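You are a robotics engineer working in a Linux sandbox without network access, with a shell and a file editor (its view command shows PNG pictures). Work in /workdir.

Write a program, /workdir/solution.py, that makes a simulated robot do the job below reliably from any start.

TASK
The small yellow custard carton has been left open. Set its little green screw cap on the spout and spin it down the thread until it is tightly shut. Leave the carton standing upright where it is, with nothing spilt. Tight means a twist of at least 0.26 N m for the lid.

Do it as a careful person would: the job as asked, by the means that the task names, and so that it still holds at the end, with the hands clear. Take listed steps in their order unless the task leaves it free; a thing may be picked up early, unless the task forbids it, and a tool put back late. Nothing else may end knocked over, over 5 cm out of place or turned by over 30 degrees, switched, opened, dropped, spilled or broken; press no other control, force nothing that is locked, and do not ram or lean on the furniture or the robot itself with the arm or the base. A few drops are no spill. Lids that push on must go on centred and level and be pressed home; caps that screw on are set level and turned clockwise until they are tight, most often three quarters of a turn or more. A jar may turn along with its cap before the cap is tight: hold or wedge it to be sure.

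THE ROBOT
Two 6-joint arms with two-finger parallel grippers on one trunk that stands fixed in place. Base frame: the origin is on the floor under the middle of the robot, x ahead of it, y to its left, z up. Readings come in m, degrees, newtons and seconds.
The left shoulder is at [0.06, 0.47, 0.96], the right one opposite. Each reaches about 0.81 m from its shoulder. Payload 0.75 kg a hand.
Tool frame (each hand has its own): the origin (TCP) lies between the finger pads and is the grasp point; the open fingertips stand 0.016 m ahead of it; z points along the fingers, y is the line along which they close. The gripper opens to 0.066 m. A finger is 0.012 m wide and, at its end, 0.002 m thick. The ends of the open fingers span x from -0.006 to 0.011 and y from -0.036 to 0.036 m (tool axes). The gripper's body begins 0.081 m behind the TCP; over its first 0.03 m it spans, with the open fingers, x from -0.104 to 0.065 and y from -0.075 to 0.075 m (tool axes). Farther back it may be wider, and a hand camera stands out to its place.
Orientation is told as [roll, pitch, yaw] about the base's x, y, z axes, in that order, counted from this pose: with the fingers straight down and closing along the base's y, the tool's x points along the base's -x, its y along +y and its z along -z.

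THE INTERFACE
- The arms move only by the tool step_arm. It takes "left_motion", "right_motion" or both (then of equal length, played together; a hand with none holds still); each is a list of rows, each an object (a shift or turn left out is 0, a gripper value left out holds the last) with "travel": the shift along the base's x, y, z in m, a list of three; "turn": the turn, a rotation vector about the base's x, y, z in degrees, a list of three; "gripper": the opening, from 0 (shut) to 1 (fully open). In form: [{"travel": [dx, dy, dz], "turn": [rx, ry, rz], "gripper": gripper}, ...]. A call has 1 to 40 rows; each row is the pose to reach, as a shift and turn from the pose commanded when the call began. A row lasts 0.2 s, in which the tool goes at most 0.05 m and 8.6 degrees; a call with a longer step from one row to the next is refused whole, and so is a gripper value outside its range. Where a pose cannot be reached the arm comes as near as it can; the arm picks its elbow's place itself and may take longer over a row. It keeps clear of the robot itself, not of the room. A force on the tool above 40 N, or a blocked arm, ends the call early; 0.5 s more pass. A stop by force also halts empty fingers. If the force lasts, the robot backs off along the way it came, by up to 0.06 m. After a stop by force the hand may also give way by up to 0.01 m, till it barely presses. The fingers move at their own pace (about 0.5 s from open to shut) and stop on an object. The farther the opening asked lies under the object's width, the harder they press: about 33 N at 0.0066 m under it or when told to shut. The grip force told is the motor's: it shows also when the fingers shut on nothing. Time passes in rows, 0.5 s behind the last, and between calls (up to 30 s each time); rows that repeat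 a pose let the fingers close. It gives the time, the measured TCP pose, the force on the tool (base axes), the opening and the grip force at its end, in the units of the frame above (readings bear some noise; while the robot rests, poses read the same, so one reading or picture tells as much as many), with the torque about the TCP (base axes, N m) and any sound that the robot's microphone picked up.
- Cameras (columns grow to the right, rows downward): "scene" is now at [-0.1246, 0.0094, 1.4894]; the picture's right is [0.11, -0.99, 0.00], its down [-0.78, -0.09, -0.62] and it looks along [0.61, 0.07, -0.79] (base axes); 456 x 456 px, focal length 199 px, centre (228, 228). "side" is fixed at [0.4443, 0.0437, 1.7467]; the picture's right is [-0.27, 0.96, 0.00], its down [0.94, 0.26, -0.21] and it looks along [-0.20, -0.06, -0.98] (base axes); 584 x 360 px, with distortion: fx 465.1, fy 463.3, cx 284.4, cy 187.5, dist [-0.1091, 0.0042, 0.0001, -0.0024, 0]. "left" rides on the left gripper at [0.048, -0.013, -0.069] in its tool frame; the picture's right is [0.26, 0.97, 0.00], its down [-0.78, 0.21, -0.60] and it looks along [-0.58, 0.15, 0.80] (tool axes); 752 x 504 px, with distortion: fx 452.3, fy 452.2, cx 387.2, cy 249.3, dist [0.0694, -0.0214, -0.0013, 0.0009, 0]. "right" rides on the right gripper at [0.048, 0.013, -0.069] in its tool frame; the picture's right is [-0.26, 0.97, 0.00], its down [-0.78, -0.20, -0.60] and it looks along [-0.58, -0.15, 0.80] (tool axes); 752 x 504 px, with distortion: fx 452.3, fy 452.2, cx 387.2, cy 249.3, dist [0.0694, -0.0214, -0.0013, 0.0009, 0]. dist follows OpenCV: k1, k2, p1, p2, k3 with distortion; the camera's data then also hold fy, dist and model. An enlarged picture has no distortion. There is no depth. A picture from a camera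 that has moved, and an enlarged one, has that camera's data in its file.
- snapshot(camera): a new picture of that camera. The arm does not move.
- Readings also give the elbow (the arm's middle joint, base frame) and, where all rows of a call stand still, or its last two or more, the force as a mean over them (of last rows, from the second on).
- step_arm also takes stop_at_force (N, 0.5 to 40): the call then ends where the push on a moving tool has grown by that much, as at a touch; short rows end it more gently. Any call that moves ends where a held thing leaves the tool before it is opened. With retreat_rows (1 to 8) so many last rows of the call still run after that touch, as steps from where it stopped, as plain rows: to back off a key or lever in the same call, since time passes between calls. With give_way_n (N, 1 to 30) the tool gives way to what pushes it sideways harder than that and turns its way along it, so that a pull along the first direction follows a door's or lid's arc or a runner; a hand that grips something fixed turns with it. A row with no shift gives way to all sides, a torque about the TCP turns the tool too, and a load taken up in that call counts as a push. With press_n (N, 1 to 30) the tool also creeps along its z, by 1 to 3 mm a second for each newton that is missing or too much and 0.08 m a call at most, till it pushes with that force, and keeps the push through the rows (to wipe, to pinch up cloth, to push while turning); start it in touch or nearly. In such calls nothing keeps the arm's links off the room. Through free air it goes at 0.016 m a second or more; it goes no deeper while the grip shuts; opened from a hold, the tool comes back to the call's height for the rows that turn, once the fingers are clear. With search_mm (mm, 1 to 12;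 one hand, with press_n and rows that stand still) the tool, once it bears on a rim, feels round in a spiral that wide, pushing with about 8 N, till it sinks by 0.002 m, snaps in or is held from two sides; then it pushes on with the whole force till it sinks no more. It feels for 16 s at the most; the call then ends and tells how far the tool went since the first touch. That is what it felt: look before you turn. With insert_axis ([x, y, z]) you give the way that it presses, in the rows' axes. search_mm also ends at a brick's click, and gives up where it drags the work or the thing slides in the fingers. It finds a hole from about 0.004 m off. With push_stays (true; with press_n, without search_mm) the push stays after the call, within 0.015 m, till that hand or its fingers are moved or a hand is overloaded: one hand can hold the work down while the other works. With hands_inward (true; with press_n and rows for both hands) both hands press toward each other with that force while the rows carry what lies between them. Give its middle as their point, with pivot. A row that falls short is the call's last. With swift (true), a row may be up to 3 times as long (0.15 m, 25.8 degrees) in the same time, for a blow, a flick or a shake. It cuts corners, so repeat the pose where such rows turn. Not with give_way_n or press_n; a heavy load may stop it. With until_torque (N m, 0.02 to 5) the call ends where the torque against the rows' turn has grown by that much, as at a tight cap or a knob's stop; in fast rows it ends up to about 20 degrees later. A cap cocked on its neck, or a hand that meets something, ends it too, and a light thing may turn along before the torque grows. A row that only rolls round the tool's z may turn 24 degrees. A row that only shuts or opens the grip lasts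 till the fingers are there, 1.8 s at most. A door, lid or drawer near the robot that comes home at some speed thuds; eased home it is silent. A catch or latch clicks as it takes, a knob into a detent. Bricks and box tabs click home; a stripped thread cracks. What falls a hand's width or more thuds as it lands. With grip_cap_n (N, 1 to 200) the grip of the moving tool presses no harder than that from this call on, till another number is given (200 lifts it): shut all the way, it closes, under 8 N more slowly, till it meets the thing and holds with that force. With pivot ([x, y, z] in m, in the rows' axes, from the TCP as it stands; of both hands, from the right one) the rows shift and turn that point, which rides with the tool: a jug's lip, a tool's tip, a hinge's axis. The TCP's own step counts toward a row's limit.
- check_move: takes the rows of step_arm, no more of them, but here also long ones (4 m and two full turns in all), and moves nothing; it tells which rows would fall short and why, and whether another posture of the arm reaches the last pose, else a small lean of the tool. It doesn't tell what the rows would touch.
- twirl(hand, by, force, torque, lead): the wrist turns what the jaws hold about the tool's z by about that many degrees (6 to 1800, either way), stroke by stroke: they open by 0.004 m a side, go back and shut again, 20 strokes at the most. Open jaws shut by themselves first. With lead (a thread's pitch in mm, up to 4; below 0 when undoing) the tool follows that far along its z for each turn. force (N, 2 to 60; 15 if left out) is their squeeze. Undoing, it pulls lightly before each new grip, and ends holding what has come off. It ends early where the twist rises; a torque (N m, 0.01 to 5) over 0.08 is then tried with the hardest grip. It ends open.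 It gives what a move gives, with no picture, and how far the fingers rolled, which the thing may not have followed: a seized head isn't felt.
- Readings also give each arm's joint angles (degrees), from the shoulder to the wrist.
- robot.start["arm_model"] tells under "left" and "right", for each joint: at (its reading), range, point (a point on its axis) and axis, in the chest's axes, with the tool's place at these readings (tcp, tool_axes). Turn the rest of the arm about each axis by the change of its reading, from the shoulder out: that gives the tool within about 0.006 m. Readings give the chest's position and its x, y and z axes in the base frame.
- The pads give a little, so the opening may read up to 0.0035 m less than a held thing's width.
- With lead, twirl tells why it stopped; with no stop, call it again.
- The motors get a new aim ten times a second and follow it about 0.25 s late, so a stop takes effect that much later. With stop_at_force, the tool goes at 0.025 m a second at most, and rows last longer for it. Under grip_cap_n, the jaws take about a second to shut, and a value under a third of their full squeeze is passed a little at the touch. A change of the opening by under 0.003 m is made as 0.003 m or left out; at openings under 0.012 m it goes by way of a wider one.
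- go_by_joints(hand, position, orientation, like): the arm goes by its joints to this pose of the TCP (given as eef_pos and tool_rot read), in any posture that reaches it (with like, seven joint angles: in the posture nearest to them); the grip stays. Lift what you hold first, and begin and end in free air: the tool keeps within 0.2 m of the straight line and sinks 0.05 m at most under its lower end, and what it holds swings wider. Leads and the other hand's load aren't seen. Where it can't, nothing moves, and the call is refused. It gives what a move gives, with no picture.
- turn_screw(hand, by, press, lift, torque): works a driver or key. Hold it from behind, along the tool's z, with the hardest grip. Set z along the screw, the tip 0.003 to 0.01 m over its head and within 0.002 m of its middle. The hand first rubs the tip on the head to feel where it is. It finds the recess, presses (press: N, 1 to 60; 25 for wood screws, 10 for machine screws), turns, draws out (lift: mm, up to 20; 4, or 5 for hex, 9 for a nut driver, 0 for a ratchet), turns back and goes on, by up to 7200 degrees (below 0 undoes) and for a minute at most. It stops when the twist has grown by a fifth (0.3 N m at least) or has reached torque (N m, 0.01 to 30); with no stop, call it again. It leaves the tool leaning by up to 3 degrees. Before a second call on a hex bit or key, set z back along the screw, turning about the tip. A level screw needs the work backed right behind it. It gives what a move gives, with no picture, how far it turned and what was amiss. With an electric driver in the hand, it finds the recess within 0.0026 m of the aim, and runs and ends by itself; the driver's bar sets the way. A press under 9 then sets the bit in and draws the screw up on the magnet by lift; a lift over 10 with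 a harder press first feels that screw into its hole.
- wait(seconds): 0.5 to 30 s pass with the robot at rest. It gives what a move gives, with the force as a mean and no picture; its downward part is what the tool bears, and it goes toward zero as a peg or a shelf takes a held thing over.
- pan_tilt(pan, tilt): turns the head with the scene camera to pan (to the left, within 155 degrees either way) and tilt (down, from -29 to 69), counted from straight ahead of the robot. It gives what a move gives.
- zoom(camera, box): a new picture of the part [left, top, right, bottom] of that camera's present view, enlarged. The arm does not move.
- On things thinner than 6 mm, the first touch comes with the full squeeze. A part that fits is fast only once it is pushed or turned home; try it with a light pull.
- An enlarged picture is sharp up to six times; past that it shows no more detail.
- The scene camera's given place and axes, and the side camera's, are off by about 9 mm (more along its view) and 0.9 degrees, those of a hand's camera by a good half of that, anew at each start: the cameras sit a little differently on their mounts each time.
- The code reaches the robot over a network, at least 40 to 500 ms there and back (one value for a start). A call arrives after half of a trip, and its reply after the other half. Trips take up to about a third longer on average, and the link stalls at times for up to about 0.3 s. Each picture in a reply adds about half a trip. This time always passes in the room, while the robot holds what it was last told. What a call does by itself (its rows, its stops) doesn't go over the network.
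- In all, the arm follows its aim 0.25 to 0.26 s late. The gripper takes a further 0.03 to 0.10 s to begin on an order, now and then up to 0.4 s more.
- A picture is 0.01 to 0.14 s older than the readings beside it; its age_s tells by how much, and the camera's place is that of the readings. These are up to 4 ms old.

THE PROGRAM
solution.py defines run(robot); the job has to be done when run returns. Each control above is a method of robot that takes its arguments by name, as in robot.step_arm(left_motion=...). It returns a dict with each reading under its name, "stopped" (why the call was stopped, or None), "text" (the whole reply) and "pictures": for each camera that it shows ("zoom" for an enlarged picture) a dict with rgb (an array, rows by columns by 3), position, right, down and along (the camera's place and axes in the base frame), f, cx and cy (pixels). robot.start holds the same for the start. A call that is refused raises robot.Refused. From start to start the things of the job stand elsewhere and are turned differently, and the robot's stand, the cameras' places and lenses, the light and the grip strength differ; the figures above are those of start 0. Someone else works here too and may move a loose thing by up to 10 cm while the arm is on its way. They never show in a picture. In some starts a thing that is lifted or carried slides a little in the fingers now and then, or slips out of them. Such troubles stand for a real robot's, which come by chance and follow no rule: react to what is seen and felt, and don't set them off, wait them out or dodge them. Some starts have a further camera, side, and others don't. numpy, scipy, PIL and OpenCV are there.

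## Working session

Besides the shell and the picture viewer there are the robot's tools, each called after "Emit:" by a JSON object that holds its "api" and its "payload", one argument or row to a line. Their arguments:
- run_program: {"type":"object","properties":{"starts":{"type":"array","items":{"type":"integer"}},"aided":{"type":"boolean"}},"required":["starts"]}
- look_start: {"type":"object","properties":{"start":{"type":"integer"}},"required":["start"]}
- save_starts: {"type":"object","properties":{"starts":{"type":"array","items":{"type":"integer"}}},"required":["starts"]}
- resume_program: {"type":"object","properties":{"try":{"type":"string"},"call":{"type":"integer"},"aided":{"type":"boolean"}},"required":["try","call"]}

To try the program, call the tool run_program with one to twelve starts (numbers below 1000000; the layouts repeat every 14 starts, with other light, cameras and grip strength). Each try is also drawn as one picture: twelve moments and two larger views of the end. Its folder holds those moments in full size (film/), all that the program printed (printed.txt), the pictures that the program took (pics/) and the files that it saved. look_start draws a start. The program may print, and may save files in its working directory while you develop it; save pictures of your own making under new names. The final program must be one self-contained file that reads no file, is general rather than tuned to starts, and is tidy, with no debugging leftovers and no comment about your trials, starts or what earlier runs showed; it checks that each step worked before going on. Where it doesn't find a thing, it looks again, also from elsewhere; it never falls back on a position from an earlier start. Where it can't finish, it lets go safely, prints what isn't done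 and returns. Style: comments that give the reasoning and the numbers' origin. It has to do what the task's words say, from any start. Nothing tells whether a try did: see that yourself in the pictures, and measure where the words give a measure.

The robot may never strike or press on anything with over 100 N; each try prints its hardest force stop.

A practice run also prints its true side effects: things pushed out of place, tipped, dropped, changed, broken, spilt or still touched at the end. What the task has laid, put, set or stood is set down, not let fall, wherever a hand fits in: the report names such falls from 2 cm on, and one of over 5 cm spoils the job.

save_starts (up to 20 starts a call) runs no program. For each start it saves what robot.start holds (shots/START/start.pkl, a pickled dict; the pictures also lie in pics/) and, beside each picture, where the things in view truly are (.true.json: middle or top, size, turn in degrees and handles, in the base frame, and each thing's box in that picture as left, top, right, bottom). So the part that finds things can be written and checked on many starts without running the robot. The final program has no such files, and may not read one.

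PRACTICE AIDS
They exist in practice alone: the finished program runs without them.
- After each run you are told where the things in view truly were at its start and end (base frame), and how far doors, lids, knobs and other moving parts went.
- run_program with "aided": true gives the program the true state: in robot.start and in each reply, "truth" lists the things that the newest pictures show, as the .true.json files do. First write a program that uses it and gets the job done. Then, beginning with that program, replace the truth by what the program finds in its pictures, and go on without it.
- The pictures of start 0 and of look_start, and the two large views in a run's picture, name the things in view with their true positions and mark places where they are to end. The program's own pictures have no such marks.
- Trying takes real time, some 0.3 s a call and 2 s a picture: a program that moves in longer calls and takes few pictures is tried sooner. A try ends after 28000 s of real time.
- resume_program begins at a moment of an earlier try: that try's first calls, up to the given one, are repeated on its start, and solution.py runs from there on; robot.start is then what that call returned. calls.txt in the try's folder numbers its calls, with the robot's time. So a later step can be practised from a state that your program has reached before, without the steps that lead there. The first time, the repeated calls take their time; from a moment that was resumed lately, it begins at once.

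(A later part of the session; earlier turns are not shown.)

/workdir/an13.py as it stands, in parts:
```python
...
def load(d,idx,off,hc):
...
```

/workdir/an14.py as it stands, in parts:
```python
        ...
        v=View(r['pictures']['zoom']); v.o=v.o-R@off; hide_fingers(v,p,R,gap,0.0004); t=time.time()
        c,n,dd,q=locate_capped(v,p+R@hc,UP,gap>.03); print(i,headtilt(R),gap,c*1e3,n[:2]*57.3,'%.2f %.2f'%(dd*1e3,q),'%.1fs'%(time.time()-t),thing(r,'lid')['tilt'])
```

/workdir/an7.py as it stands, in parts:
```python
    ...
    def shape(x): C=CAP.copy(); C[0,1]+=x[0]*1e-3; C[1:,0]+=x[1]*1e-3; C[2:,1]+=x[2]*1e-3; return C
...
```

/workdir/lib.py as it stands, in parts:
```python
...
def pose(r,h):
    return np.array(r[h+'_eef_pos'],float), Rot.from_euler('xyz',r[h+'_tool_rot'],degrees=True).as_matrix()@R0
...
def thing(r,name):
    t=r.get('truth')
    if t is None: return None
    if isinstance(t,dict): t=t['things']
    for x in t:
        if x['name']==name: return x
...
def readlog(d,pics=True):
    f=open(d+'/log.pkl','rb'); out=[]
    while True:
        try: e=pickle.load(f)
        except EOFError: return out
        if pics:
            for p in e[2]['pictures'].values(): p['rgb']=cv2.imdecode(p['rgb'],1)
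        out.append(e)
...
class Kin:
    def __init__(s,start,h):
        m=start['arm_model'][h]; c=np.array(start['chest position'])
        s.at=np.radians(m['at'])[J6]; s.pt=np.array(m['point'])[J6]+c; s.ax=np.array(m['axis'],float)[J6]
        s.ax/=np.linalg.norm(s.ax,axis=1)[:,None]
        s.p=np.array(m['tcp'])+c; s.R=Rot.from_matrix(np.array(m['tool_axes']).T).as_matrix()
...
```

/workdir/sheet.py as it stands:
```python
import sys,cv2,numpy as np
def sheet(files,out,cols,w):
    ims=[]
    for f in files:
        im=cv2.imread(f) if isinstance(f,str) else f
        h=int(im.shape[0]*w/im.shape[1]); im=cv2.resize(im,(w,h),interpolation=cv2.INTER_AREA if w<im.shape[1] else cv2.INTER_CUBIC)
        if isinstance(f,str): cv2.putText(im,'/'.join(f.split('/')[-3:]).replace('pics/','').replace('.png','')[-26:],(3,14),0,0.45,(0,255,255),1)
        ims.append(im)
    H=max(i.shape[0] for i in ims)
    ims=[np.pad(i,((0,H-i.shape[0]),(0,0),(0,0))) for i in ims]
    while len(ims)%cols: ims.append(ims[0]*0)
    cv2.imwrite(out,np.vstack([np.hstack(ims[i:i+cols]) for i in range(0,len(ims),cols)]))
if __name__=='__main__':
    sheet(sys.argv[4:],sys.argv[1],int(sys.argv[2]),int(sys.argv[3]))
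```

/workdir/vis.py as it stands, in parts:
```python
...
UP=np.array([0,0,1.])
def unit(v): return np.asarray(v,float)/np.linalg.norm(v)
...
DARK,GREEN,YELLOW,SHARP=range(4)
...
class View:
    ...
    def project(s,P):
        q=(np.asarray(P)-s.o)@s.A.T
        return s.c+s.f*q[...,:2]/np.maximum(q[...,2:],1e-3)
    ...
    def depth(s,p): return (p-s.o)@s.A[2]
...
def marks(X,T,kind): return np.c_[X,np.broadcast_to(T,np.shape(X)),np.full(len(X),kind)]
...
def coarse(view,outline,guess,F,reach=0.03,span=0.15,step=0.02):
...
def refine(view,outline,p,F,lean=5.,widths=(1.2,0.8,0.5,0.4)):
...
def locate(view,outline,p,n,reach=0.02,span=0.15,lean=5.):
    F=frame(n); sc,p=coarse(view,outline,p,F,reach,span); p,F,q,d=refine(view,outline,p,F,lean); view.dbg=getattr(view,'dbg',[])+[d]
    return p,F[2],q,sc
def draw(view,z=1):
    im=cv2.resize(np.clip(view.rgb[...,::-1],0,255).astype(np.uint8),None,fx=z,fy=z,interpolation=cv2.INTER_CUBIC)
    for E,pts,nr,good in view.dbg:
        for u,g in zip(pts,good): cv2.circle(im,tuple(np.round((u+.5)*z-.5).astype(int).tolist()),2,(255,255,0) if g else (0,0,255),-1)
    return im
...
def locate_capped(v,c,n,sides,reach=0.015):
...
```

View /workdir/v/a.png

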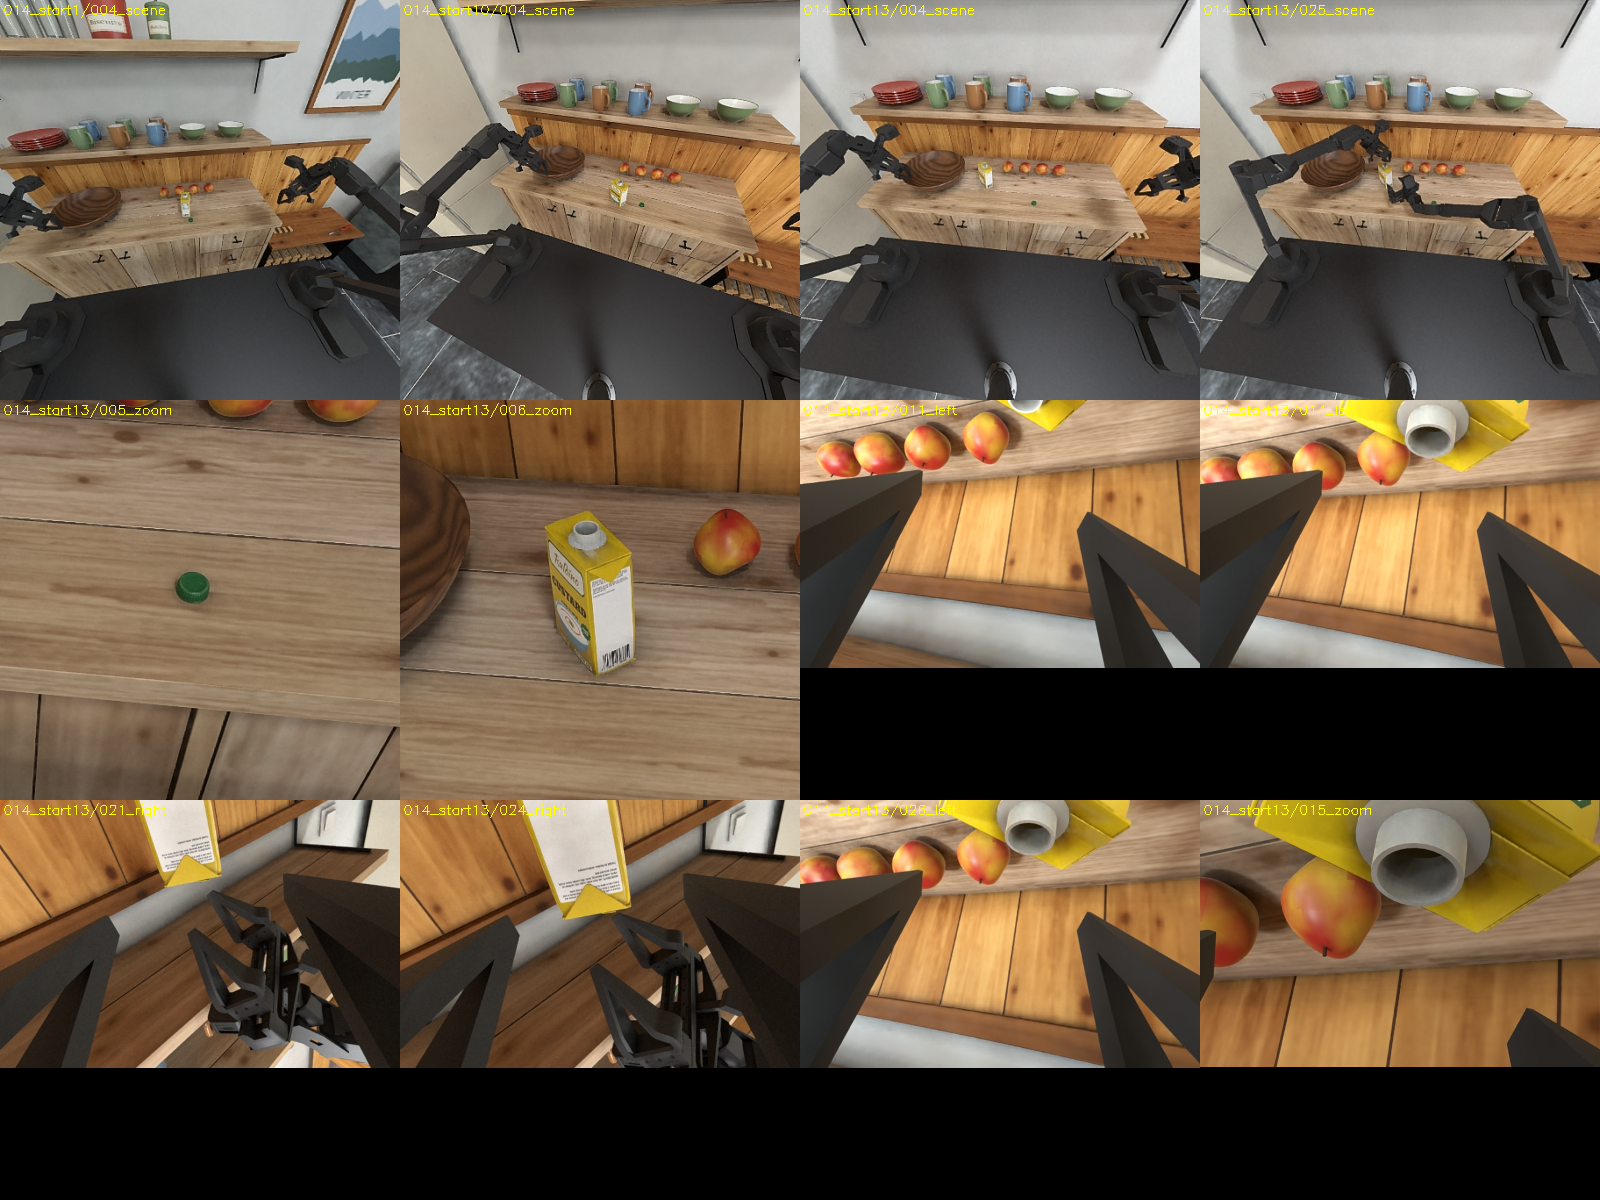

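```bash
cd /workdir; sed -i 's/^MIX=.*/MIX=np.array([[.33,.33,.33],[1,-.5,0],[.5,-1,1]],np.float32)/' vis.py; cat >> vis.py <<'E'
BOX=np.array([0.0365,0.0235,0.061]); BOX_MID=np.array([0,0,-0.0721])
def carton_outline(eye,B=BOX,top_only=False):
    faces=[s*a for a in np.eye(3) for s in (1,-1)]; seen=lambda f:(eye-BOX_MID-f*B)@f>0; out=[]
    for f in filter(seen,faces):
        for g in faces:
            t=np.cross(f,g)
            if t.any() and not (seen(g) and t.sum()<0) and (not top_only or max(f[2],g[2])>0):
                n=int(abs(t@B)/(0.0015 if top_only else 0.003)); out.append(marks(BOX_MID+(f+g+np.linspace(-.92,.92,n)[:,None]*t)*B,t,SHARP if seen(g) else YELLOW))
    return np.concatenate(out)
def yawed(n,yaw):
    a=unit(np.cross([-np.sin(np.radians(yaw)),np.cos(np.radians(yaw)),0],n)); return np.array([a,np.cross(n,a),n])
def yaw_of(F): return np.degrees(np.arctan2(F[0,1],F[0,0]))
E
cat > an15.py <<'E'
from proto import *
import sheet
L=readlog('runs/014_start13'); ims=[]; sp=np.array([.528,.161,1.023])
for i,(name,k,r) in enumerate(L):
    for cam,pic in r['pictures'].items():
        if i and (cam=='right' and i>9 or k.get('camera')=='scene' and i==5):
            v=View(pic); t=time.time()
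            if cam=='right': best=[(coarse(v,carton_outline,sp,yawed(UP,40),0.03,0.15),40)]
            else: best=[(coarse(v,carton_outline,sp+[.02,.02,0],yawed(UP,y),0.05,0.15,0.03),y) for y in range(0,180,12)]; print([round(float(b[0][0]),2) for b in best])
            (sc,p),y=max(best,key=lambda b:b[0][0]); p,F,q,d=refine(v,carton_outline,p,yawed(UP,y),lean=np.array([3,3,10.]),widths=(4,2.5,1.5,1)); v.dbg=[d]
            print(i,cam,(p-sp)*1e3,F[2,:2]*57.3,yaw_of(F),sc,q,time.time()-t); ims.append(draw(v))
sheet.sheet(ims,'v/a.png',3,530)
E
python3 an15.py
```

```text
[0.33, 0.47, 0.42, 0.5, 0.52, 0.34, 0.31, 0.32, 0.46, 0.42, 0.37, 0.38, 0.35, 0.45, 0.34]
5 zoom [ 50.6  20.9 -28.7] [-1.  -0.1] 45.69770899688465 0.5214972 0.46153846153846156 1.0529441833496094
18 right [25.7 -2.6  3.6] [-3.  -3.7] 39.80782880569513 0.4890605 0.5319148936170213 0.06054425239562988
20 right [170.6 111.7 105.6] [ 0.1 -0.9] 42.479696514177725 0.5382472 0.3466666666666667 0.07340121269226074
```

View /workdir/v/a.png

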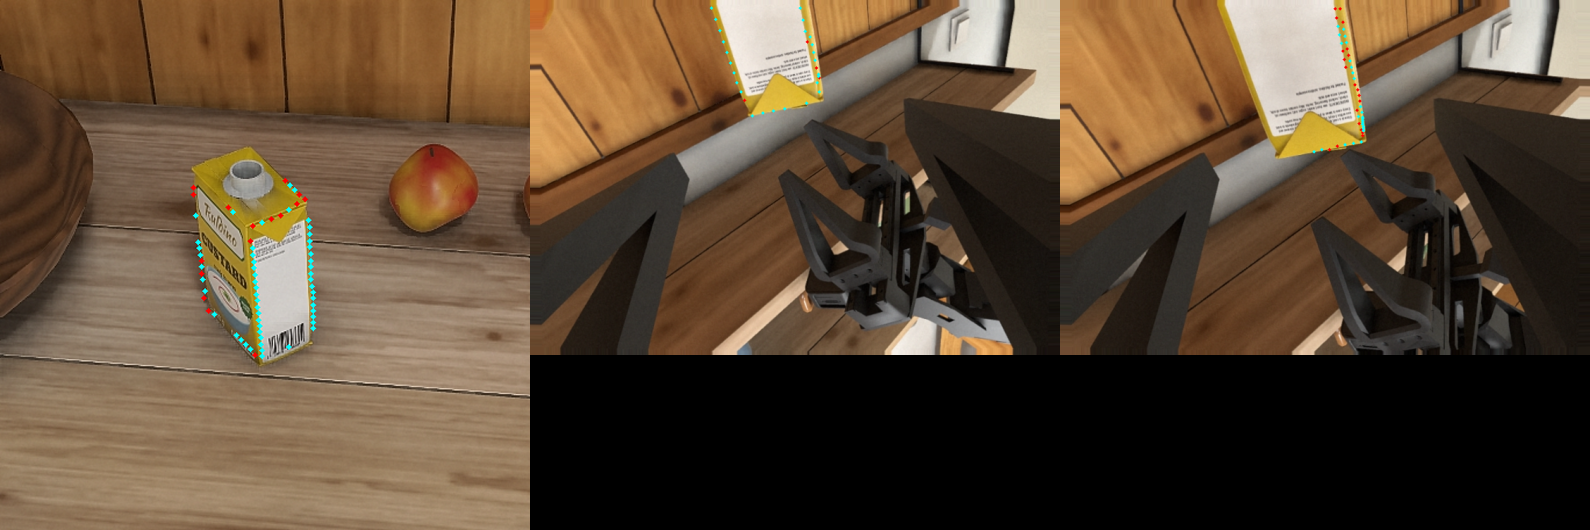

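```bash
cd /workdir; cat > an16.py <<'E'
from proto import *
import sheet
def over(v,p,F,outs,z=2,half=(375,300)):
    im=cv2.resize(np.clip(v.rgb[...,::-1]*1.2,0,255).astype(np.uint8),None,fx=z,fy=z,interpolation=cv2.INTER_CUBIC)
    E=np.concatenate([o((v.o-p)@F.T) for o in outs]); u=v.project(p+E[:,:3]@F)
    for x in u: cv2.circle(im,tuple(np.round((x+.5)*z-.5).astype(int).tolist()),1,(255,0,0),-1)
    if half is None: return im
    c=np.round(u.mean(0)*z).astype(int); im=np.pad(im,((400,400),(400,400),(0,0)))
    return im[c[1]+400-half[1]:c[1]+400+half[1],c[0]+400-half[0]:c[0]+400+half[0]]
if __name__=='__main__':
    L=readlog('runs/014_start13'); sp=np.array([.528,.161,1.023]); ims=[]
    v=View(L[5][2]['pictures']['zoom']); p,n,q,sc=locate(v,spout_outline,sp,UP,0.04,0.03,lean=0.3); print((p-sp)*1e3,q,sc)
    p=v.o+(p-v.o)*v.depth(sp)/v.depth(p); ims.append(over(v,p,yawed(UP,40),[spout_outline,carton_outline],3))
    sp,sn,hc,hn,off,st=pickle.load(open('state7.pkl','rb'))
    for i,(name,k,r) in enumerate(readlog('runs/008_start3')):
        if 'left_eef_pos' in r: p,R=pose(r,'left'); gap=r['left_finger_gap']
        if i in (12,53,87):
            v=View(r['pictures']['zoom']); v.o=v.o-R@off; c,n,dd,q=locate_capped(v,p+R@hc,UP,True); y=thing(r,'custard carton')['yaw']
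            ims.append(over(v,c+dd*n,yawed(n,y),[lambda e:carton_outline(e,top_only=False)],1,None))
    sheet.sheet(ims,'v/a.png',2,750)
E
python3 an16.py
```

```text
[10.4 11.   3.7] 0.502283105022831 0.7023344
```

View /workdir/v/a.png

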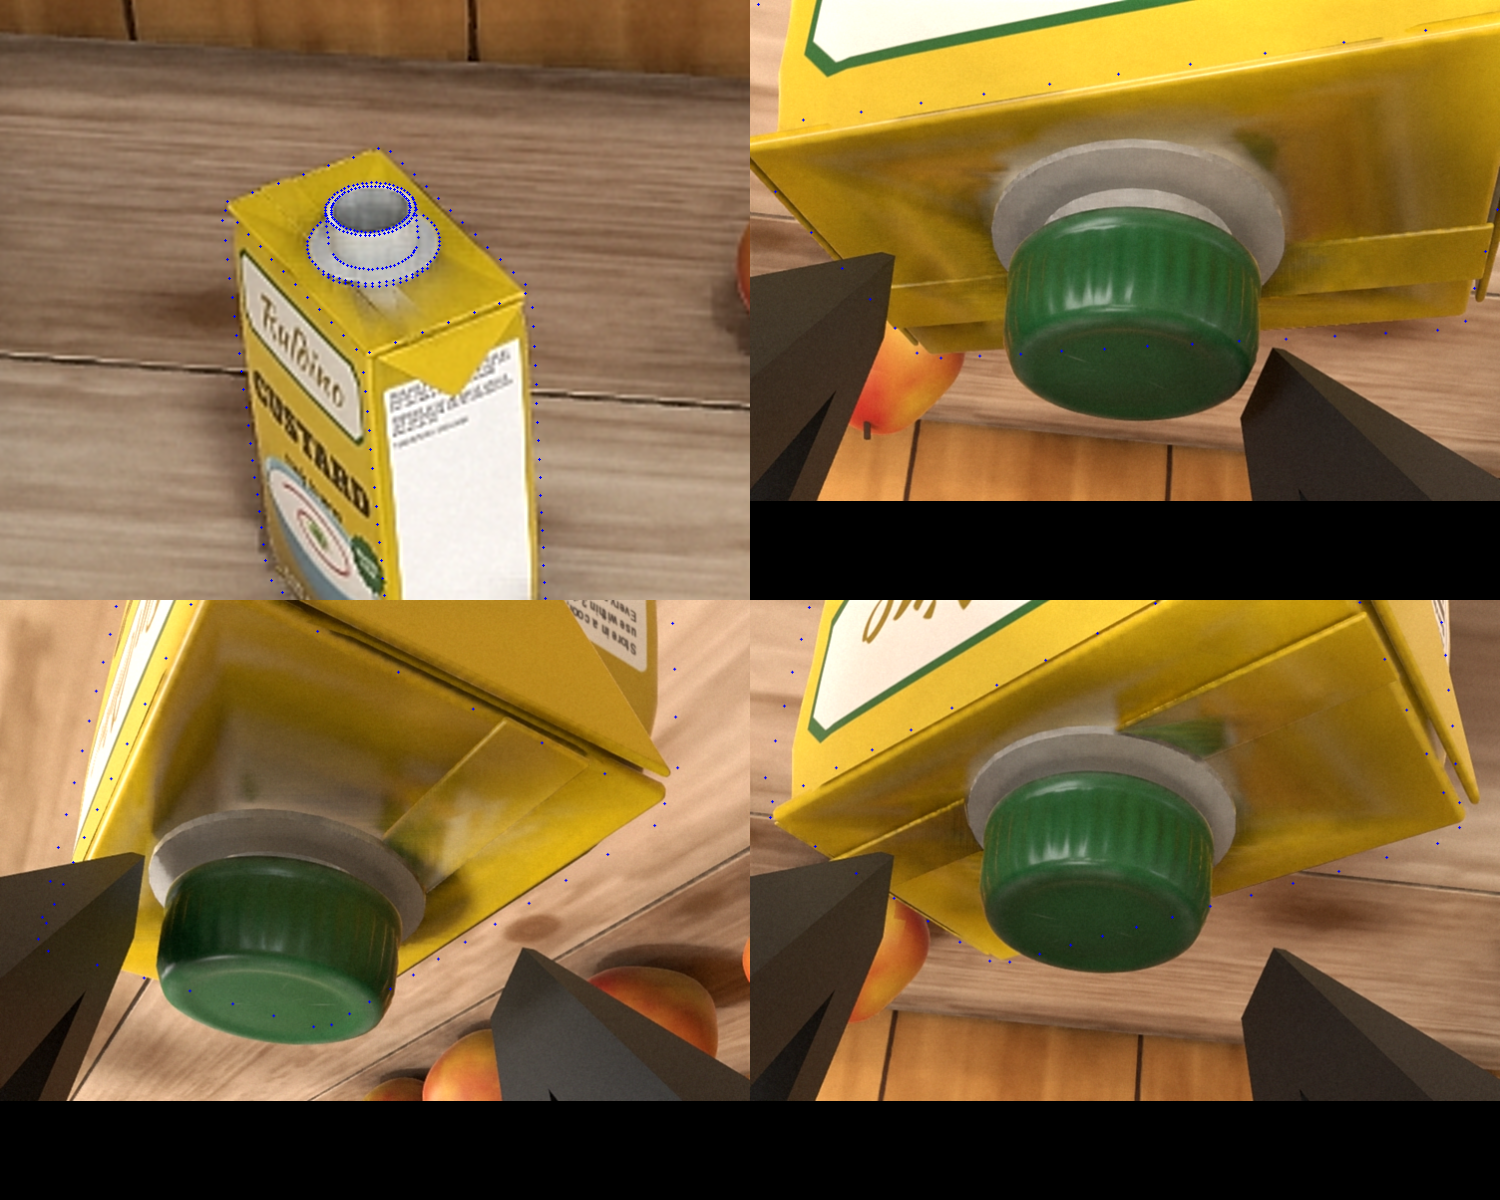

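```bash
mkdir -p /workdir/src; cd /workdir; cat > src/1_see.py <<'E'
"""Screw the green cap onto the open custard carton.

The head camera finds carton and cap. One hand sets the cap on the spout under its own
camera and screws it down in strokes, while the other holds the carton against the twist.
The spout lies beyond the reach of an upright tool, so the turning hand leans, and each
stroke is an arc of the whole hand about the spout.

Lengths are in metres and angles in degrees, unless a name says otherwise.
"""
from collections import namedtuple

import cv2
import numpy as np
from scipy.ndimage import map_coordinates
from scipy.optimize import least_squares
from scipy.spatial.transform import Rotation


class Trouble(Exception):
    """A step did not work out."""


# ---------------------------------------------------------------- geometry

UP = np.array([0.0, 0.0, 1.0])
FINGERS_DOWN = np.diag([-1.0, 1.0, -1.0])  # the tool's axes when it reads [0, 0, 0]
norm = np.linalg.norm


def unit(v):
    return np.asarray(v, float) / norm(v)


def level(heading):
    """The level direction with this heading."""
    return np.array([np.cos(np.radians(heading)), np.sin(np.radians(heading)), 0.0])


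def heading_of(v):
    return np.degrees(np.arctan2(v[1], v[0]))


def wrap(angle, period=360):
    return (angle + period / 2) % period - period / 2


def turn(vector):
    return cv2.Rodrigues(np.radians(vector))[0]


def turn_vector(R):
    return Rotation.from_matrix(R).as_rotvec(degrees=True)


def angle_between(a, b):
    return np.degrees(np.arctan2(norm(np.cross(a, b)), a @ b))


def swing(a, b):
    """The shortest turn that takes direction a to direction b."""
    axis = np.cross(a, b)
    return turn(axis / max(norm(axis), 1e-12) * angle_between(a, b))


def upright(axis=UP, yaw=0.0):
    """The axes (columns) of a thing that stands along axis and is turned by yaw."""
    return swing(UP, axis) @ turn(yaw * UP)


def orient(heading, lean, axis=UP):
    """Tool axes with the fingers leaning from straight down toward heading.

    They close level, and the camera hangs on the low side, from where it sees under the cap.
    """
    return upright(axis, heading) @ turn([0.0, -lean, 0.0]) @ FINGERS_DOWN


# ---------------------------------------------------------------- shapes
# All sizes were measured in enlarged hand-camera pictures. An outline is a list of marks on
# the edges that an eye (given in the thing's own axes) sees: point, tangent, kind of edge.
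# The tangents run anticlockwise round the dark, green or yellow side of their edge.

DARK, GREEN, YELLOW, SHARP = range(4)
# Mixes of red, green and blue that rise from such a side to whatever lies behind it.
MIXES = np.array([[0.33, 0.33, 0.33], [1, -0.5, 0], [0.5, -1, 1]], np.float32)

# Height and radius along the cap's wall and rounded shoulder, from its lower rim.
CAP_PROFILE = np.array([(0.0, 0.01354), (0.00799, 0.01338), (0.00922, 0.01323),
                        (0.01021, 0.01279), (0.01079, 0.01216), (0.01089, 0.01174)])
CAP_RADIUS, CAP_HEIGHT = CAP_PROFILE[0, 1], CAP_PROFILE[-1, 0]
# Spout and carton are told from the middle of the spout's rim.
BORE, RIM, NECK_FOOT, NECK_HEIGHT = 0.00958, 0.0110, 0.01069, 0.01004
FLANGE, FLANGE_THICKNESS = 0.01629, 0.00106
CARTON_HEIGHT = 0.133
CARTON_HALF = np.array([0.0355, 0.022, 0.061])
CARTON_MIDDLE = (CARTON_HALF[2] - CARTON_HEIGHT) * UP
# How far the cap's rim lies under the spout's: set on the thread, and screwed down.
SEATED, DOWN = 0.0046, 0.0074
PITCH = 0.004
# The fingertips' edge is 10 mm long; this is its middle, in tool axes.
TIP = np.array([0.003, 0.0, 0.016])

CIRCLE = np.array([level(a) for a in range(0, 360, 6)])
AROUND = np.cross(UP, CIRCLE)


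def marks(points, tangents, kind):
    return np.c_[points, np.broadcast_to(tangents, np.shape(points)), np.full(len(points), kind)]


def in_sight(eye, outline, radius, low, high):
    """The marks that a cylinder about the z axis does not hide."""
    points = outline[:, :3]
    rays = (eye - points) / norm(eye - points, axis=1)[:, None]
    way = points[:, None] + np.linspace(0.001, 0.05, 50)[:, None] * rays[:, None]
    inside = (norm(way[..., :2], axis=2) < radius) & (way[..., 2] > low) & (way[..., 2] < high)
    return outline[~inside.any(1)]


def flanks(eye, radius, low, high, kind):
    """The two straight edges of a cylinder about the z axis."""
    half = np.degrees(np.arccos(min(1.0, radius / norm(eye[:2]))))
    heights = np.outer(np.linspace(low, high, 6), UP)
    return np.concatenate([marks(radius * level(heading_of(eye) + side * half) + heights,
                                 side * UP, kind) for side in (1, -1)])


def cap_outline(eye):
    """The lower rim on the near side, and on the far side where the sight grazes the shoulder."""
    wall = CAP_PROFILE[:, 1, None] * CIRCLE[:, None] + np.outer(CAP_PROFILE[:, 0], UP)
    outward = ((eye - wall) * CIRCLE[:, None]).sum(2)
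    grazed = np.arctan2(eye[2] - wall[..., 2], -outward).argmin(1)
    points = wall[np.arange(len(wall)), np.where(outward[:, 0] > 0, 0, grazed)]
    return np.r_[marks(points, AROUND, GREEN), flanks(eye, 0.01346, 0.0015, 0.008, GREEN)]


def spout_outline(eye):
    def ring(radius, height, kind=SHARP):
        return marks(radius * CIRCLE + height * UP, AROUND, kind)

    near = CIRCLE @ level(heading_of(eye))
    return np.r_[ring(BORE, 0, DARK), ring(RIM, 0), ring(NECK_FOOT, -NECK_HEIGHT)[near > 0.25],
                 in_sight(eye, ring(FLANGE, -NECK_HEIGHT), RIM + 0.001, -NECK_HEIGHT, 0.001),
                 ring(FLANGE, -NECK_HEIGHT - FLANGE_THICKNESS)[near > 0.6],
                 flanks(eye, (RIM + NECK_FOOT) / 2, 0.001 - NECK_HEIGHT, -0.001, SHARP)]


def capped_outline(depth):
    """The cap, and what shows of the spout when the cap sits that deep on it."""
    def outline(eye):
        spout = spout_outline(eye - depth * UP)
        spout[:, 2] += depth
        below = in_sight(eye, spout[spout[:, 2] < 0], CAP_RADIUS + 0.0003, 0, CAP_HEIGHT)
        return np.r_[cap_outline(eye), below]
    return outline


def carton_outline(eye):
    faces = [side * axis for axis in np.eye(3) for side in (1, -1)]
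    seen = [(eye - CARTON_MIDDLE - face * CARTON_HALF) @ face > 0 for face in faces]
    edges = []
    for face in np.array(faces)[seen]:
        for neighbour, both in zip(faces, seen):
            along = np.cross(face, neighbour)
            if along.any() and not (both and along.sum() < 0):
                steps = np.linspace(-0.92, 0.92, int(abs(along @ CARTON_HALF) / 0.0025))
                points = CARTON_MIDDLE + (face + neighbour + np.outer(steps, along)) * CARTON_HALF
                edges.append(marks(points, along, SHARP if both else YELLOW))
    return np.concatenate(edges)


def carton_top_outline(eye):
    outline = carton_outline(eye)
    return outline[outline[:, 2] > CARTON_MIDDLE[2] + CARTON_HALF[2] - 1e-6]


def finger_outline(gap):
    """The last 16 mm of both fingers, which flare from the tips' edge, in tool axes."""
    near, far = TIP + [0.005, gap / 2, 0], TIP + [-0.005, gap / 2, 0]
    outer = near + [0, 0.00145, 0]
    lines = ((far + [-0.0053, 0.0013, -0.016], far), (far, near),
             (outer, outer + [0.0033, 0.0067, -0.016]))
    steps = np.linspace(0.15, 0.85, 10)
    outline = np.concatenate([marks((a + np.outer(steps, b - a)) * [1, side, 1],
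                                    -side * unit(b - a) * [1, side, 1], DARK)
                              for side in (1, -1) for a, b in lines])
    return lambda eye: outline


# ---------------------------------------------------------------- seeing

Fit = namedtuple('Fit', 'quality place axes')  # quality: the share of marks that meet an edge


def slopes(image, blur):
    return np.gradient(cv2.GaussianBlur(image, (0, 0), blur), axis=(1, 0))


def edge_response(kind, gx, gy, nx, ny):
    """How well the edge (gx, gy) in a picture agrees with a mark whose normal is (nx, ny)."""
    if kind == SHARP:  # no side is known, so such edges are kept at twice their angle
        nx, ny = nx * nx - ny * ny, 2 * nx * ny
    return gx * nx + gy * ny - (0.6 if kind == SHARP else 1.0) * np.abs(gx * ny - gy * nx)


class View:
    """A picture without distortion, its camera, and the fitting of outlines to its edges."""

    def __init__(self, picture, shift=0.0):
        self.f, self.centre = float(picture['f']), np.array([picture['cx'], picture['cy']], float)
        self.eye = np.array(picture['position'], float) + shift
        self.axes = np.array([picture['right'], picture['down'], picture['along']], float)
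        rgb = np.asarray(picture['rgb'])
        self.size = np.array(rgb.shape[1::-1])
        if picture.get('dist') is not None:
            lens, plain = (np.array([[self.f, 0, self.centre[0]], [0, fy, self.centre[1]], [0, 0, 1]])
                           for fy in (picture.get('fy', self.f), self.f))
            maps = cv2.initUndistortRectifyMap(lens, np.array(picture['dist'], float), None, plain,
                                               rgb.shape[1::-1], cv2.CV_32FC1)
            rgb = cv2.remap(rgb, *maps, cv2.INTER_LINEAR, borderMode=cv2.BORDER_REPLICATE)
        self.rgb = rgb.astype(np.float32)
        self.hidden = np.zeros(rgb.shape[:2], np.uint8)
        self.shrunk = {}

        gx, gy = slopes(self.rgb, 1.2)
        light = cv2.blur(self.rgb.mean(2), (41, 41)) + 15
        self.edges = [(gx @ mix / light, gy @ mix / light) for mix in MIXES]
        # The glossy carton mirrors the white spout, but softly. A real edge is steeper when
        # looked at finely than widely; the median slope stands for the camera's grain.
        xx, yy, xy = (gx * gx).sum(2), (gy * gy).sum(2), (gx * gy).sum(2)
        fine = np.sqrt(xx + yy) + 1e-6
        wide = np.sqrt(sum((g * g).sum(2) for g in slopes(self.rgb, 3.5)))
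        sharp = np.maximum(fine - 1.2 * wide, 0) / max(np.median(fine), 0.3)
        weight = 0.05 * sharp ** 2 / (sharp ** 2 + 2.25) * (1 + 0.02 * sharp) / fine ** 2
        self.edges.append((weight * (xx - yy), weight * 2 * xy))

    def project(self, points):
        seen = (points - self.eye) @ self.axes.T
        return self.centre + self.f * seen[..., :2] / np.maximum(seen[..., 2:], 1e-3)

    def ray(self, pixel):
        return np.r_[(pixel - self.centre) / self.f, 1] @ self.axes

    def distance(self, point):
        return (point - self.eye) @ self.axes[2]

    def pixels_per_mm(self, point):
        return 1e-3 * self.f / max(self.distance(point), 0.02)

    def at_height(self, pixel, height):
        ray = self.ray(pixel)
        return self.eye + ray * (height - self.eye[2]) / min(ray[2], -1e-3)

    def hide(self, points):
        """Leave out the edges behind the convex thing that has these corners."""
        hull = cv2.convexHull(np.clip(self.project(points), -9999, 9999).astype(np.int32))
        cv2.fillConvexPoly(self.hidden, hull, 1)
        self.shrunk = {}

    def hide_cap(self, place, axis):
        hull = np.concatenate([(r + 0.0008) * CIRCLE + z * 1.07 * UP for z, r in CAP_PROFILE])
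        self.hide(place + hull @ upright(axis).T)

    def lay_out(self, outline, place, axes):
        """An outline's marks, with their pixels and normals in the picture."""
        found = outline((self.eye - place) @ axes)
        pixels = self.project(place + found[:, :3] @ axes.T)
        along = self.project(place + (found[:, :3] + 1e-4 * found[:, 3:6]) @ axes.T) - pixels
        along /= norm(along, axis=1)[:, None] + 1e-9
        return found, pixels, np.c_[-along[:, 1], along[:, 0]]

    def search(self, outline, guess, axes, reach, depth_reach, grain):
        """The best place within reach across, and depth_reach along, the line of sight.

        The picture is shrunk to pixels of about grain (mm); each mark then votes for all the
        shifts that put it on an edge. Votes are capped, so one strong edge cannot win alone.
        """
        distance, scale = max(self.distance(guess), 0.02), self.pixels_per_mm(guess)
        shrink = min(1.0, 1 / (grain * scale))
        m = int(1e3 * reach * scale * shrink)
        pad = 2 * m + 2
        if (shrink, m) not in self.shrunk:
            self.shrunk[shrink, m] = [[np.pad(cv2.GaussianBlur(cv2.resize(
                g * (1 - self.hidden) / shrink, None, fx=shrink, fy=shrink,
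                interpolation=cv2.INTER_AREA), (0, 0), 0.9), pad) for g in pair]
                for pair in self.edges]
        best = Fit(-1.0, guess, axes)
        # Steps of 2 % in distance keep a thing's edges within about a shrunk pixel.
        steps = int(min(depth_reach / distance, 0.3) / 0.02)
        for farther in np.exp(0.02 * np.arange(-steps, steps + 1)):
            place = self.eye + (guess - self.eye) * farther
            found, pixels, normals = self.lay_out(outline, place, axes)
            votes = np.zeros((2 * m + 1, 2 * m + 1), np.float32)
            corners = np.round((pixels + 0.5) * shrink - 0.5).astype(int) + pad - m
            for (x, y), normal, kind in zip(corners, normals.astype(np.float32),
                                            found[:, 6].astype(int)):
                gx, gy = (g[y:y + 2 * m + 1, x:x + 2 * m + 1] for g in self.shrunk[shrink, m][kind])
                if min(x, y) >= 0 and gx.shape == votes.shape:
                    votes += np.clip(edge_response(kind, gx, gy, *normal), 0, 0.03)
            quality = votes.max() / (0.03 * len(found))
            if quality > best.quality:
                y, x = np.unravel_index(votes.argmax(), votes.shape)
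                pixel = self.project(place) + np.array([x - m, y - m]) / shrink
                best = Fit(quality, self.eye + self.ray(pixel) * distance * farther, axes)
        return best

    def nearest_edges(self, pixels, normals, kinds, width):
        """For each mark: the best edge within width (pixels), whether there is one, and
        whether the mark is in view at all."""
        offsets = np.arange(-width, width + 0.01, 0.5)
        across = pixels[:, None] + offsets[:, None] * normals[:, None]
        g = np.zeros(across.shape[:2])
        for kind in set(kinds.astype(int)):
            these = kinds == kind
            gx, gy = (map_coordinates(e, across[these].T[::-1], order=1).T for e in self.edges[kind])
            g[these] = edge_response(kind, gx, gy, normals[these, :1], normals[these, 1:])
        inner = g[:, 1:-1]
        peaks = (inner > g[:, :-2]) & (inner >= g[:, 2:]) & (inner > 0.012)
        i = (peaks * np.minimum(inner, 0.1) * (1 - 0.6 * np.abs(offsets[1:-1]) / width)).argmax(1) + 1
        before, top, after = (g[np.arange(len(g)), i + k] for k in (-1, 0, 1))
        offset = offsets[i] + 0.25 * (before - after) / np.minimum(before - 2 * top + after, -1e-6)
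        shown = ((pixels > width + 3) & (pixels < self.size - width - 3)).all(1)
        shown &= map_coordinates(self.hidden, pixels.T[::-1], order=0) == 0
        return pixels + offset[:, None] * normals, peaks.any(1) & shown, shown

    def refine(self, outline, place, axes, slack=5.0, widths=(1.2, 0.8, 0.5, 0.4)):
        """Fit a pose to the edges within ever narrower widths (mm) of the marks.

        slack tells by how many degrees the axes given may be off.
        """
        scale, turned = self.pixels_per_mm(place), np.zeros(3)
        for width in widths:
            found, pixels, normals = self.lay_out(outline, place, axes)
            edges, met, shown = self.nearest_edges(pixels, normals, found[:, 6],
                                                   max(2, round(width * scale)))

            def misses(x):
                points = place + 1e-3 * x[:3] + found[met, :3] @ (turn(x[3:]) @ axes).T
                miss = ((self.project(points) - edges[met]) * normals[met]).sum(1) / scale
                return np.r_[miss, (turned + x[3:]) * width / 4 / slack]

            best = least_squares(misses, np.zeros(6), loss='cauchy', max_nfev=20,
                                 f_scale=max(width / 5, 0.4 / scale))
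            place, axes = place + 1e-3 * best.x[:3], turn(best.x[3:]) @ axes
            turned = turned + best.x[3:]
        close = np.abs(best.fun[:-3]) < max(0.4 * width, 0.6 / scale)
        return Fit(close.sum() / max(shown.sum(), 30), place, axes)

    def locate(self, outline, guess, axis, reach, slack=5.0):
        """The pose of a small round thing within reach of guess."""
        rough = self.search(outline, guess, upright(axis), reach, reach, 0.4)
        return self.refine(outline, rough.place, rough.axes, slack)

    def locate_carton(self, guess, yaws, reach):
        """The carton's pose. Its walls bulge and its corners are round, hence the wide bands."""
        rough = max((self.search(carton_outline, guess, upright(UP, yaw), reach, reach, 1.6)
                     for yaw in yaws), key=quality_of)
        return self.refine(carton_outline, rough.place, rough.axes, 4.0, (5, 3.5, 2.5, 2.5))

    def locate_capped(self, guess, axis, reach):
        """The cap on the spout, and how deep it sits."""
        cap = self.locate(cap_outline, guess, axis, reach, 2.0)

        def fits(start, depths, widths):
            return [self.refine(capped_outline(d), start.place, start.axes, 3.0, widths)
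                    for d in depths]

        depths = np.arange(0.0, DOWN + 0.0012, 0.0005)
        best, depth = max(zip(fits(cap, depths, (0.6, 0.4)), depths), key=lambda x: x[0].quality)
        depths = depth + np.linspace(-0.0004, 0.0004, 9)
        qualities = np.array([fit.quality for fit in fits(best, depths, (0.3,))])
        depth = np.average(depths, weights=np.maximum(qualities - qualities.max() + 0.08, 0))
        return fits(best, [depth], (0.3, 0.3))[0], depth

    def carton_yaw(self, rim, axis):
        """The heading (0 to 180) of the carton's length, from its top's edges round the spout."""
        yaws = np.arange(0, 180, 3)
        votes = np.array([self.search(carton_top_outline, rim, upright(axis, yaw), 0.001, 0, 0.8).quality
                          for yaw in yaws])
        offsets = wrap(yaws - yaws[votes.argmax()], 180)
        weights = np.maximum(votes - 0.7 * votes.max(), 0) * (np.abs(offsets) < 10) + 1e-12
        return yaws[votes.argmax()] + np.average(offsets, weights=weights)

    def patches(self, kind):
        """Green or yellow patches as (middle pixel, area in pixels), the largest first."""
        r, g, b = np.moveaxis(cv2.GaussianBlur(self.rgb, (0, 0), 0.6), 2, 0)
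        if kind == GREEN:
            mask = g - np.maximum(r, b) > 0.12 * (g + 15)
        else:  # unlike wood, yellow holds nearly as much green as red, and hardly any blue
            mask = (g - 0.5 * r - b > 0.04 * (g + 20)) & (r > 0.85 * g) & (g > 40)
        mask = cv2.morphologyEx(mask.astype(np.uint8), cv2.MORPH_CLOSE, np.ones((5, 5), np.uint8))
        _, _, stats, _ = cv2.connectedComponentsWithStats(mask)
        found = [(s[:2] + (s[2:4] - 1) / 2, s[4]) for s in stats[1:] if s[4] >= 6]
        return sorted(found, key=lambda patch: -patch[1])


def quality_of(fit):
    return fit.quality
E
cat > an17.py <<'E'
exec(open('src/1_see.py').read())
import lib,pickle,time
np.set_printoptions(precision=1,suppress=True,linewidth=190)
L=lib.readlog('runs/014_start13'); sp=np.array([.528,.161,1.023])
for i,(name,k,r) in enumerate(L):
    for cam,pic in r['pictures'].items():
        if i and (cam=='right' and i>9 or k.get('camera')=='scene' and i==5):
            v=View(pic); t=time.time(); f=v.locate_carton(sp+[.01,.01,0],[45] if cam=='right' else range(0,180,12),0.03 if cam=='right' else 0.06)
            print(i,cam,(f.place-sp)*1e3,f.axes[:2,2]*57.3,heading_of(f.axes[:,0]),f.quality,time.time()-t)
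v=View(L[4][2]['pictures']['zoom']); f=v.locate(cap_outline,np.array([.42,-.08,.89]),UP,0.03,1); print('cap',f.place*1e3,f.quality)
sp,sn,hc,hn,off,st=pickle.load(open('state7.pkl','rb'))
for i,(name,k,r) in enumerate(lib.readlog('runs/008_start3')):
    if 'left_eef_pos' in r: p,R=lib.pose(r,'left'); gap=r['left_finger_gap']
    if name=='zoom' and i%2:
        v=View(r['pictures']['zoom'],-R@off); t=time.time(); f,d=v.locate_capped(p+R@hc,UP,0.015); t1=time.time(); v.hide_cap(f.place,f.axes[:,2]); y=v.carton_yaw(f.place+d*f.axes[:,2],f.axes[:,2])
        print(i,gap,f.place*1e3,f.axes[:2,2]*57.3,'%.2f %.2f'%(d*1e3,f.quality),'yaw err %.1f'%wrap(y-lib.thing(r,'custard carton')['yaw'],180),'%.1f %.1f'%(t1-t,time.time()-t1))
for s in range(20):
    st=pickle.load(open(f'shots/{s}/start.pkl','rb')); v=View(st['pictures']['scene'])
    print(s,[(np.round(v.at_height(u,.97)[:2],2).tolist(),int(a)) for u,a in v.patches(YELLOW)[:3]],[(np.round(v.at_height(u,.895)[:2],2).tolist(),int(a)) for u,a in v.patches(GREEN) if v.at_height(u,.89)[0]<.75])
E
python3 an17.py
```

```text
5 zoom [14.7 10.1 -2.1] [-0.2 -0.6] 42.56988697897283 0.644927536231884 0.6611971855163574
18 right [18.8 -6.  -3. ] [ 2.7 -0.7] 41.857275911258576 0.75 0.07573461532592773
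20 right [13.2 -7.5 -1. ] [ 0.6 -1.6] 42.157295092395216 0.8620689655172413 0.0692744255065918
cap [433.4 -93.9 881.5] 1.0
1 0.026 [ 457.1  128.4 1016.1] [1.7 1.5] 4.63 0.77 yaw err 3.0 0.4 0.1
15 0.0261 [ 449.   128.7 1016.8] [1.1 1.1] 5.68 0.66 yaw err 3.0 0.4 0.1
29 0.0262 [ 450.   129.9 1014.8] [0.9 1. ] 6.09 0.76 yaw err 3.0 0.4 0.1
53 0.043 [ 444.8  130.6 1015.1] [2.5 0.3] 7.41 0.72 yaw err 2.7 0.4 0.1
55 0.043 [ 445.6  134.2 1014.2] [1.5 1.3] 7.46 0.45 yaw err 0.9 0.4 0.1
69 0.0431 [ 444.3  134.6 1014.8] [2.6 0.6] 7.33 0.68 yaw err 1.1 0.4 0.1
71 0.043 [ 445.3  138.2 1014.2] [1.2 1.2] 7.49 0.82 yaw err 1.9 0.5 0.1
85 0.0432 [ 444.6  137.9 1014.9] [2.5 0.3] 7.36 0.67 yaw err -0.7 0.4 0.1
87 0.0432 [ 445.5  140.9 1013.5] [-4.4  3.2] 8.10 0.38 yaw err -0.3 0.5 0.1
0 [([0.45, 0.11], 23), ([0.51, 0.09], 10)] [([0.42, -0.04], 16)]
1 [([0.56, -0.03], 23)] [([0.48, -0.05], 12)]
2 [([0.41, 0.1], 89), ([0.48, 0.09], 45), ([0.48, 0.14], 42)] [([0.41, -0.04], 30)]
3 [([0.42, 0.11], 73), ([0.49, 0.16], 39), ([0.51, 0.1], 32)] [([0.41, -0.11], 19)]
4 [([0.45, 0.08], 67), ([0.54, 0.07], 34)] [([0.42, -0.05], 21)]
5 [([0.39, 0.15], 43), ([0.45, 0.19], 31), ([0.48, 0.15], 27)] [([0.4, -0.1], 28)]
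6 [([0.53, 0.1], 76), ([0.47, 0.07], 75), ([0.56, 0.06], 48)] [([0.42, -0.04], 35)]
7 [([0.4, 0.22], 44), ([0.46, 0.2], 6)] [([0.41, 0.01], 12)]
8 [([0.46, 0.2], 19)] [([0.43, -0.11], 14)]
9 [([0.5, 0.11], 49), ([0.59, 0.15], 22), ([0.6, 0.1], 22)] [([0.41, 0.05], 26)]
10 [([0.49, 0.11], 38), ([0.41, 0.12], 20), ([0.51, 0.16], 18)] [([0.47, 0.0], 13)]
11 [([0.43, 0.19], 56), ([0.49, 0.18], 13)] [([0.42, -0.01], 21)]
12 [([0.43, 0.07], 56), ([0.48, 0.04], 15)] [([0.42, -0.05], 24)]
13 [([0.57, 0.17], 24)] [([0.43, -0.09], 16)]
14 [([0.47, 0.11], 26)] [([0.44, -0.05], 13)]
15 [([0.58, -0.01], 32)] [([0.49, -0.03], 21)]
16 [([0.39, 0.11], 64), ([0.47, 0.1], 27), ([0.47, 0.15], 26)] [([0.4, -0.04], 14)]
17 [([0.41, 0.11], 49), ([0.47, 0.16], 31), ([0.5, 0.1], 30)] [([0.4, -0.1], 19)]
18 [([0.43, 0.09], 59), ([0.52, 0.07], 31), ([0.51, 0.13], 26)] [([0.4, -0.04], 20)]
19 [([0.41, 0.16], 33), ([0.47, 0.2], 26), ([0.5, 0.16], 20)] [([0.41, -0.1], 17)]
```

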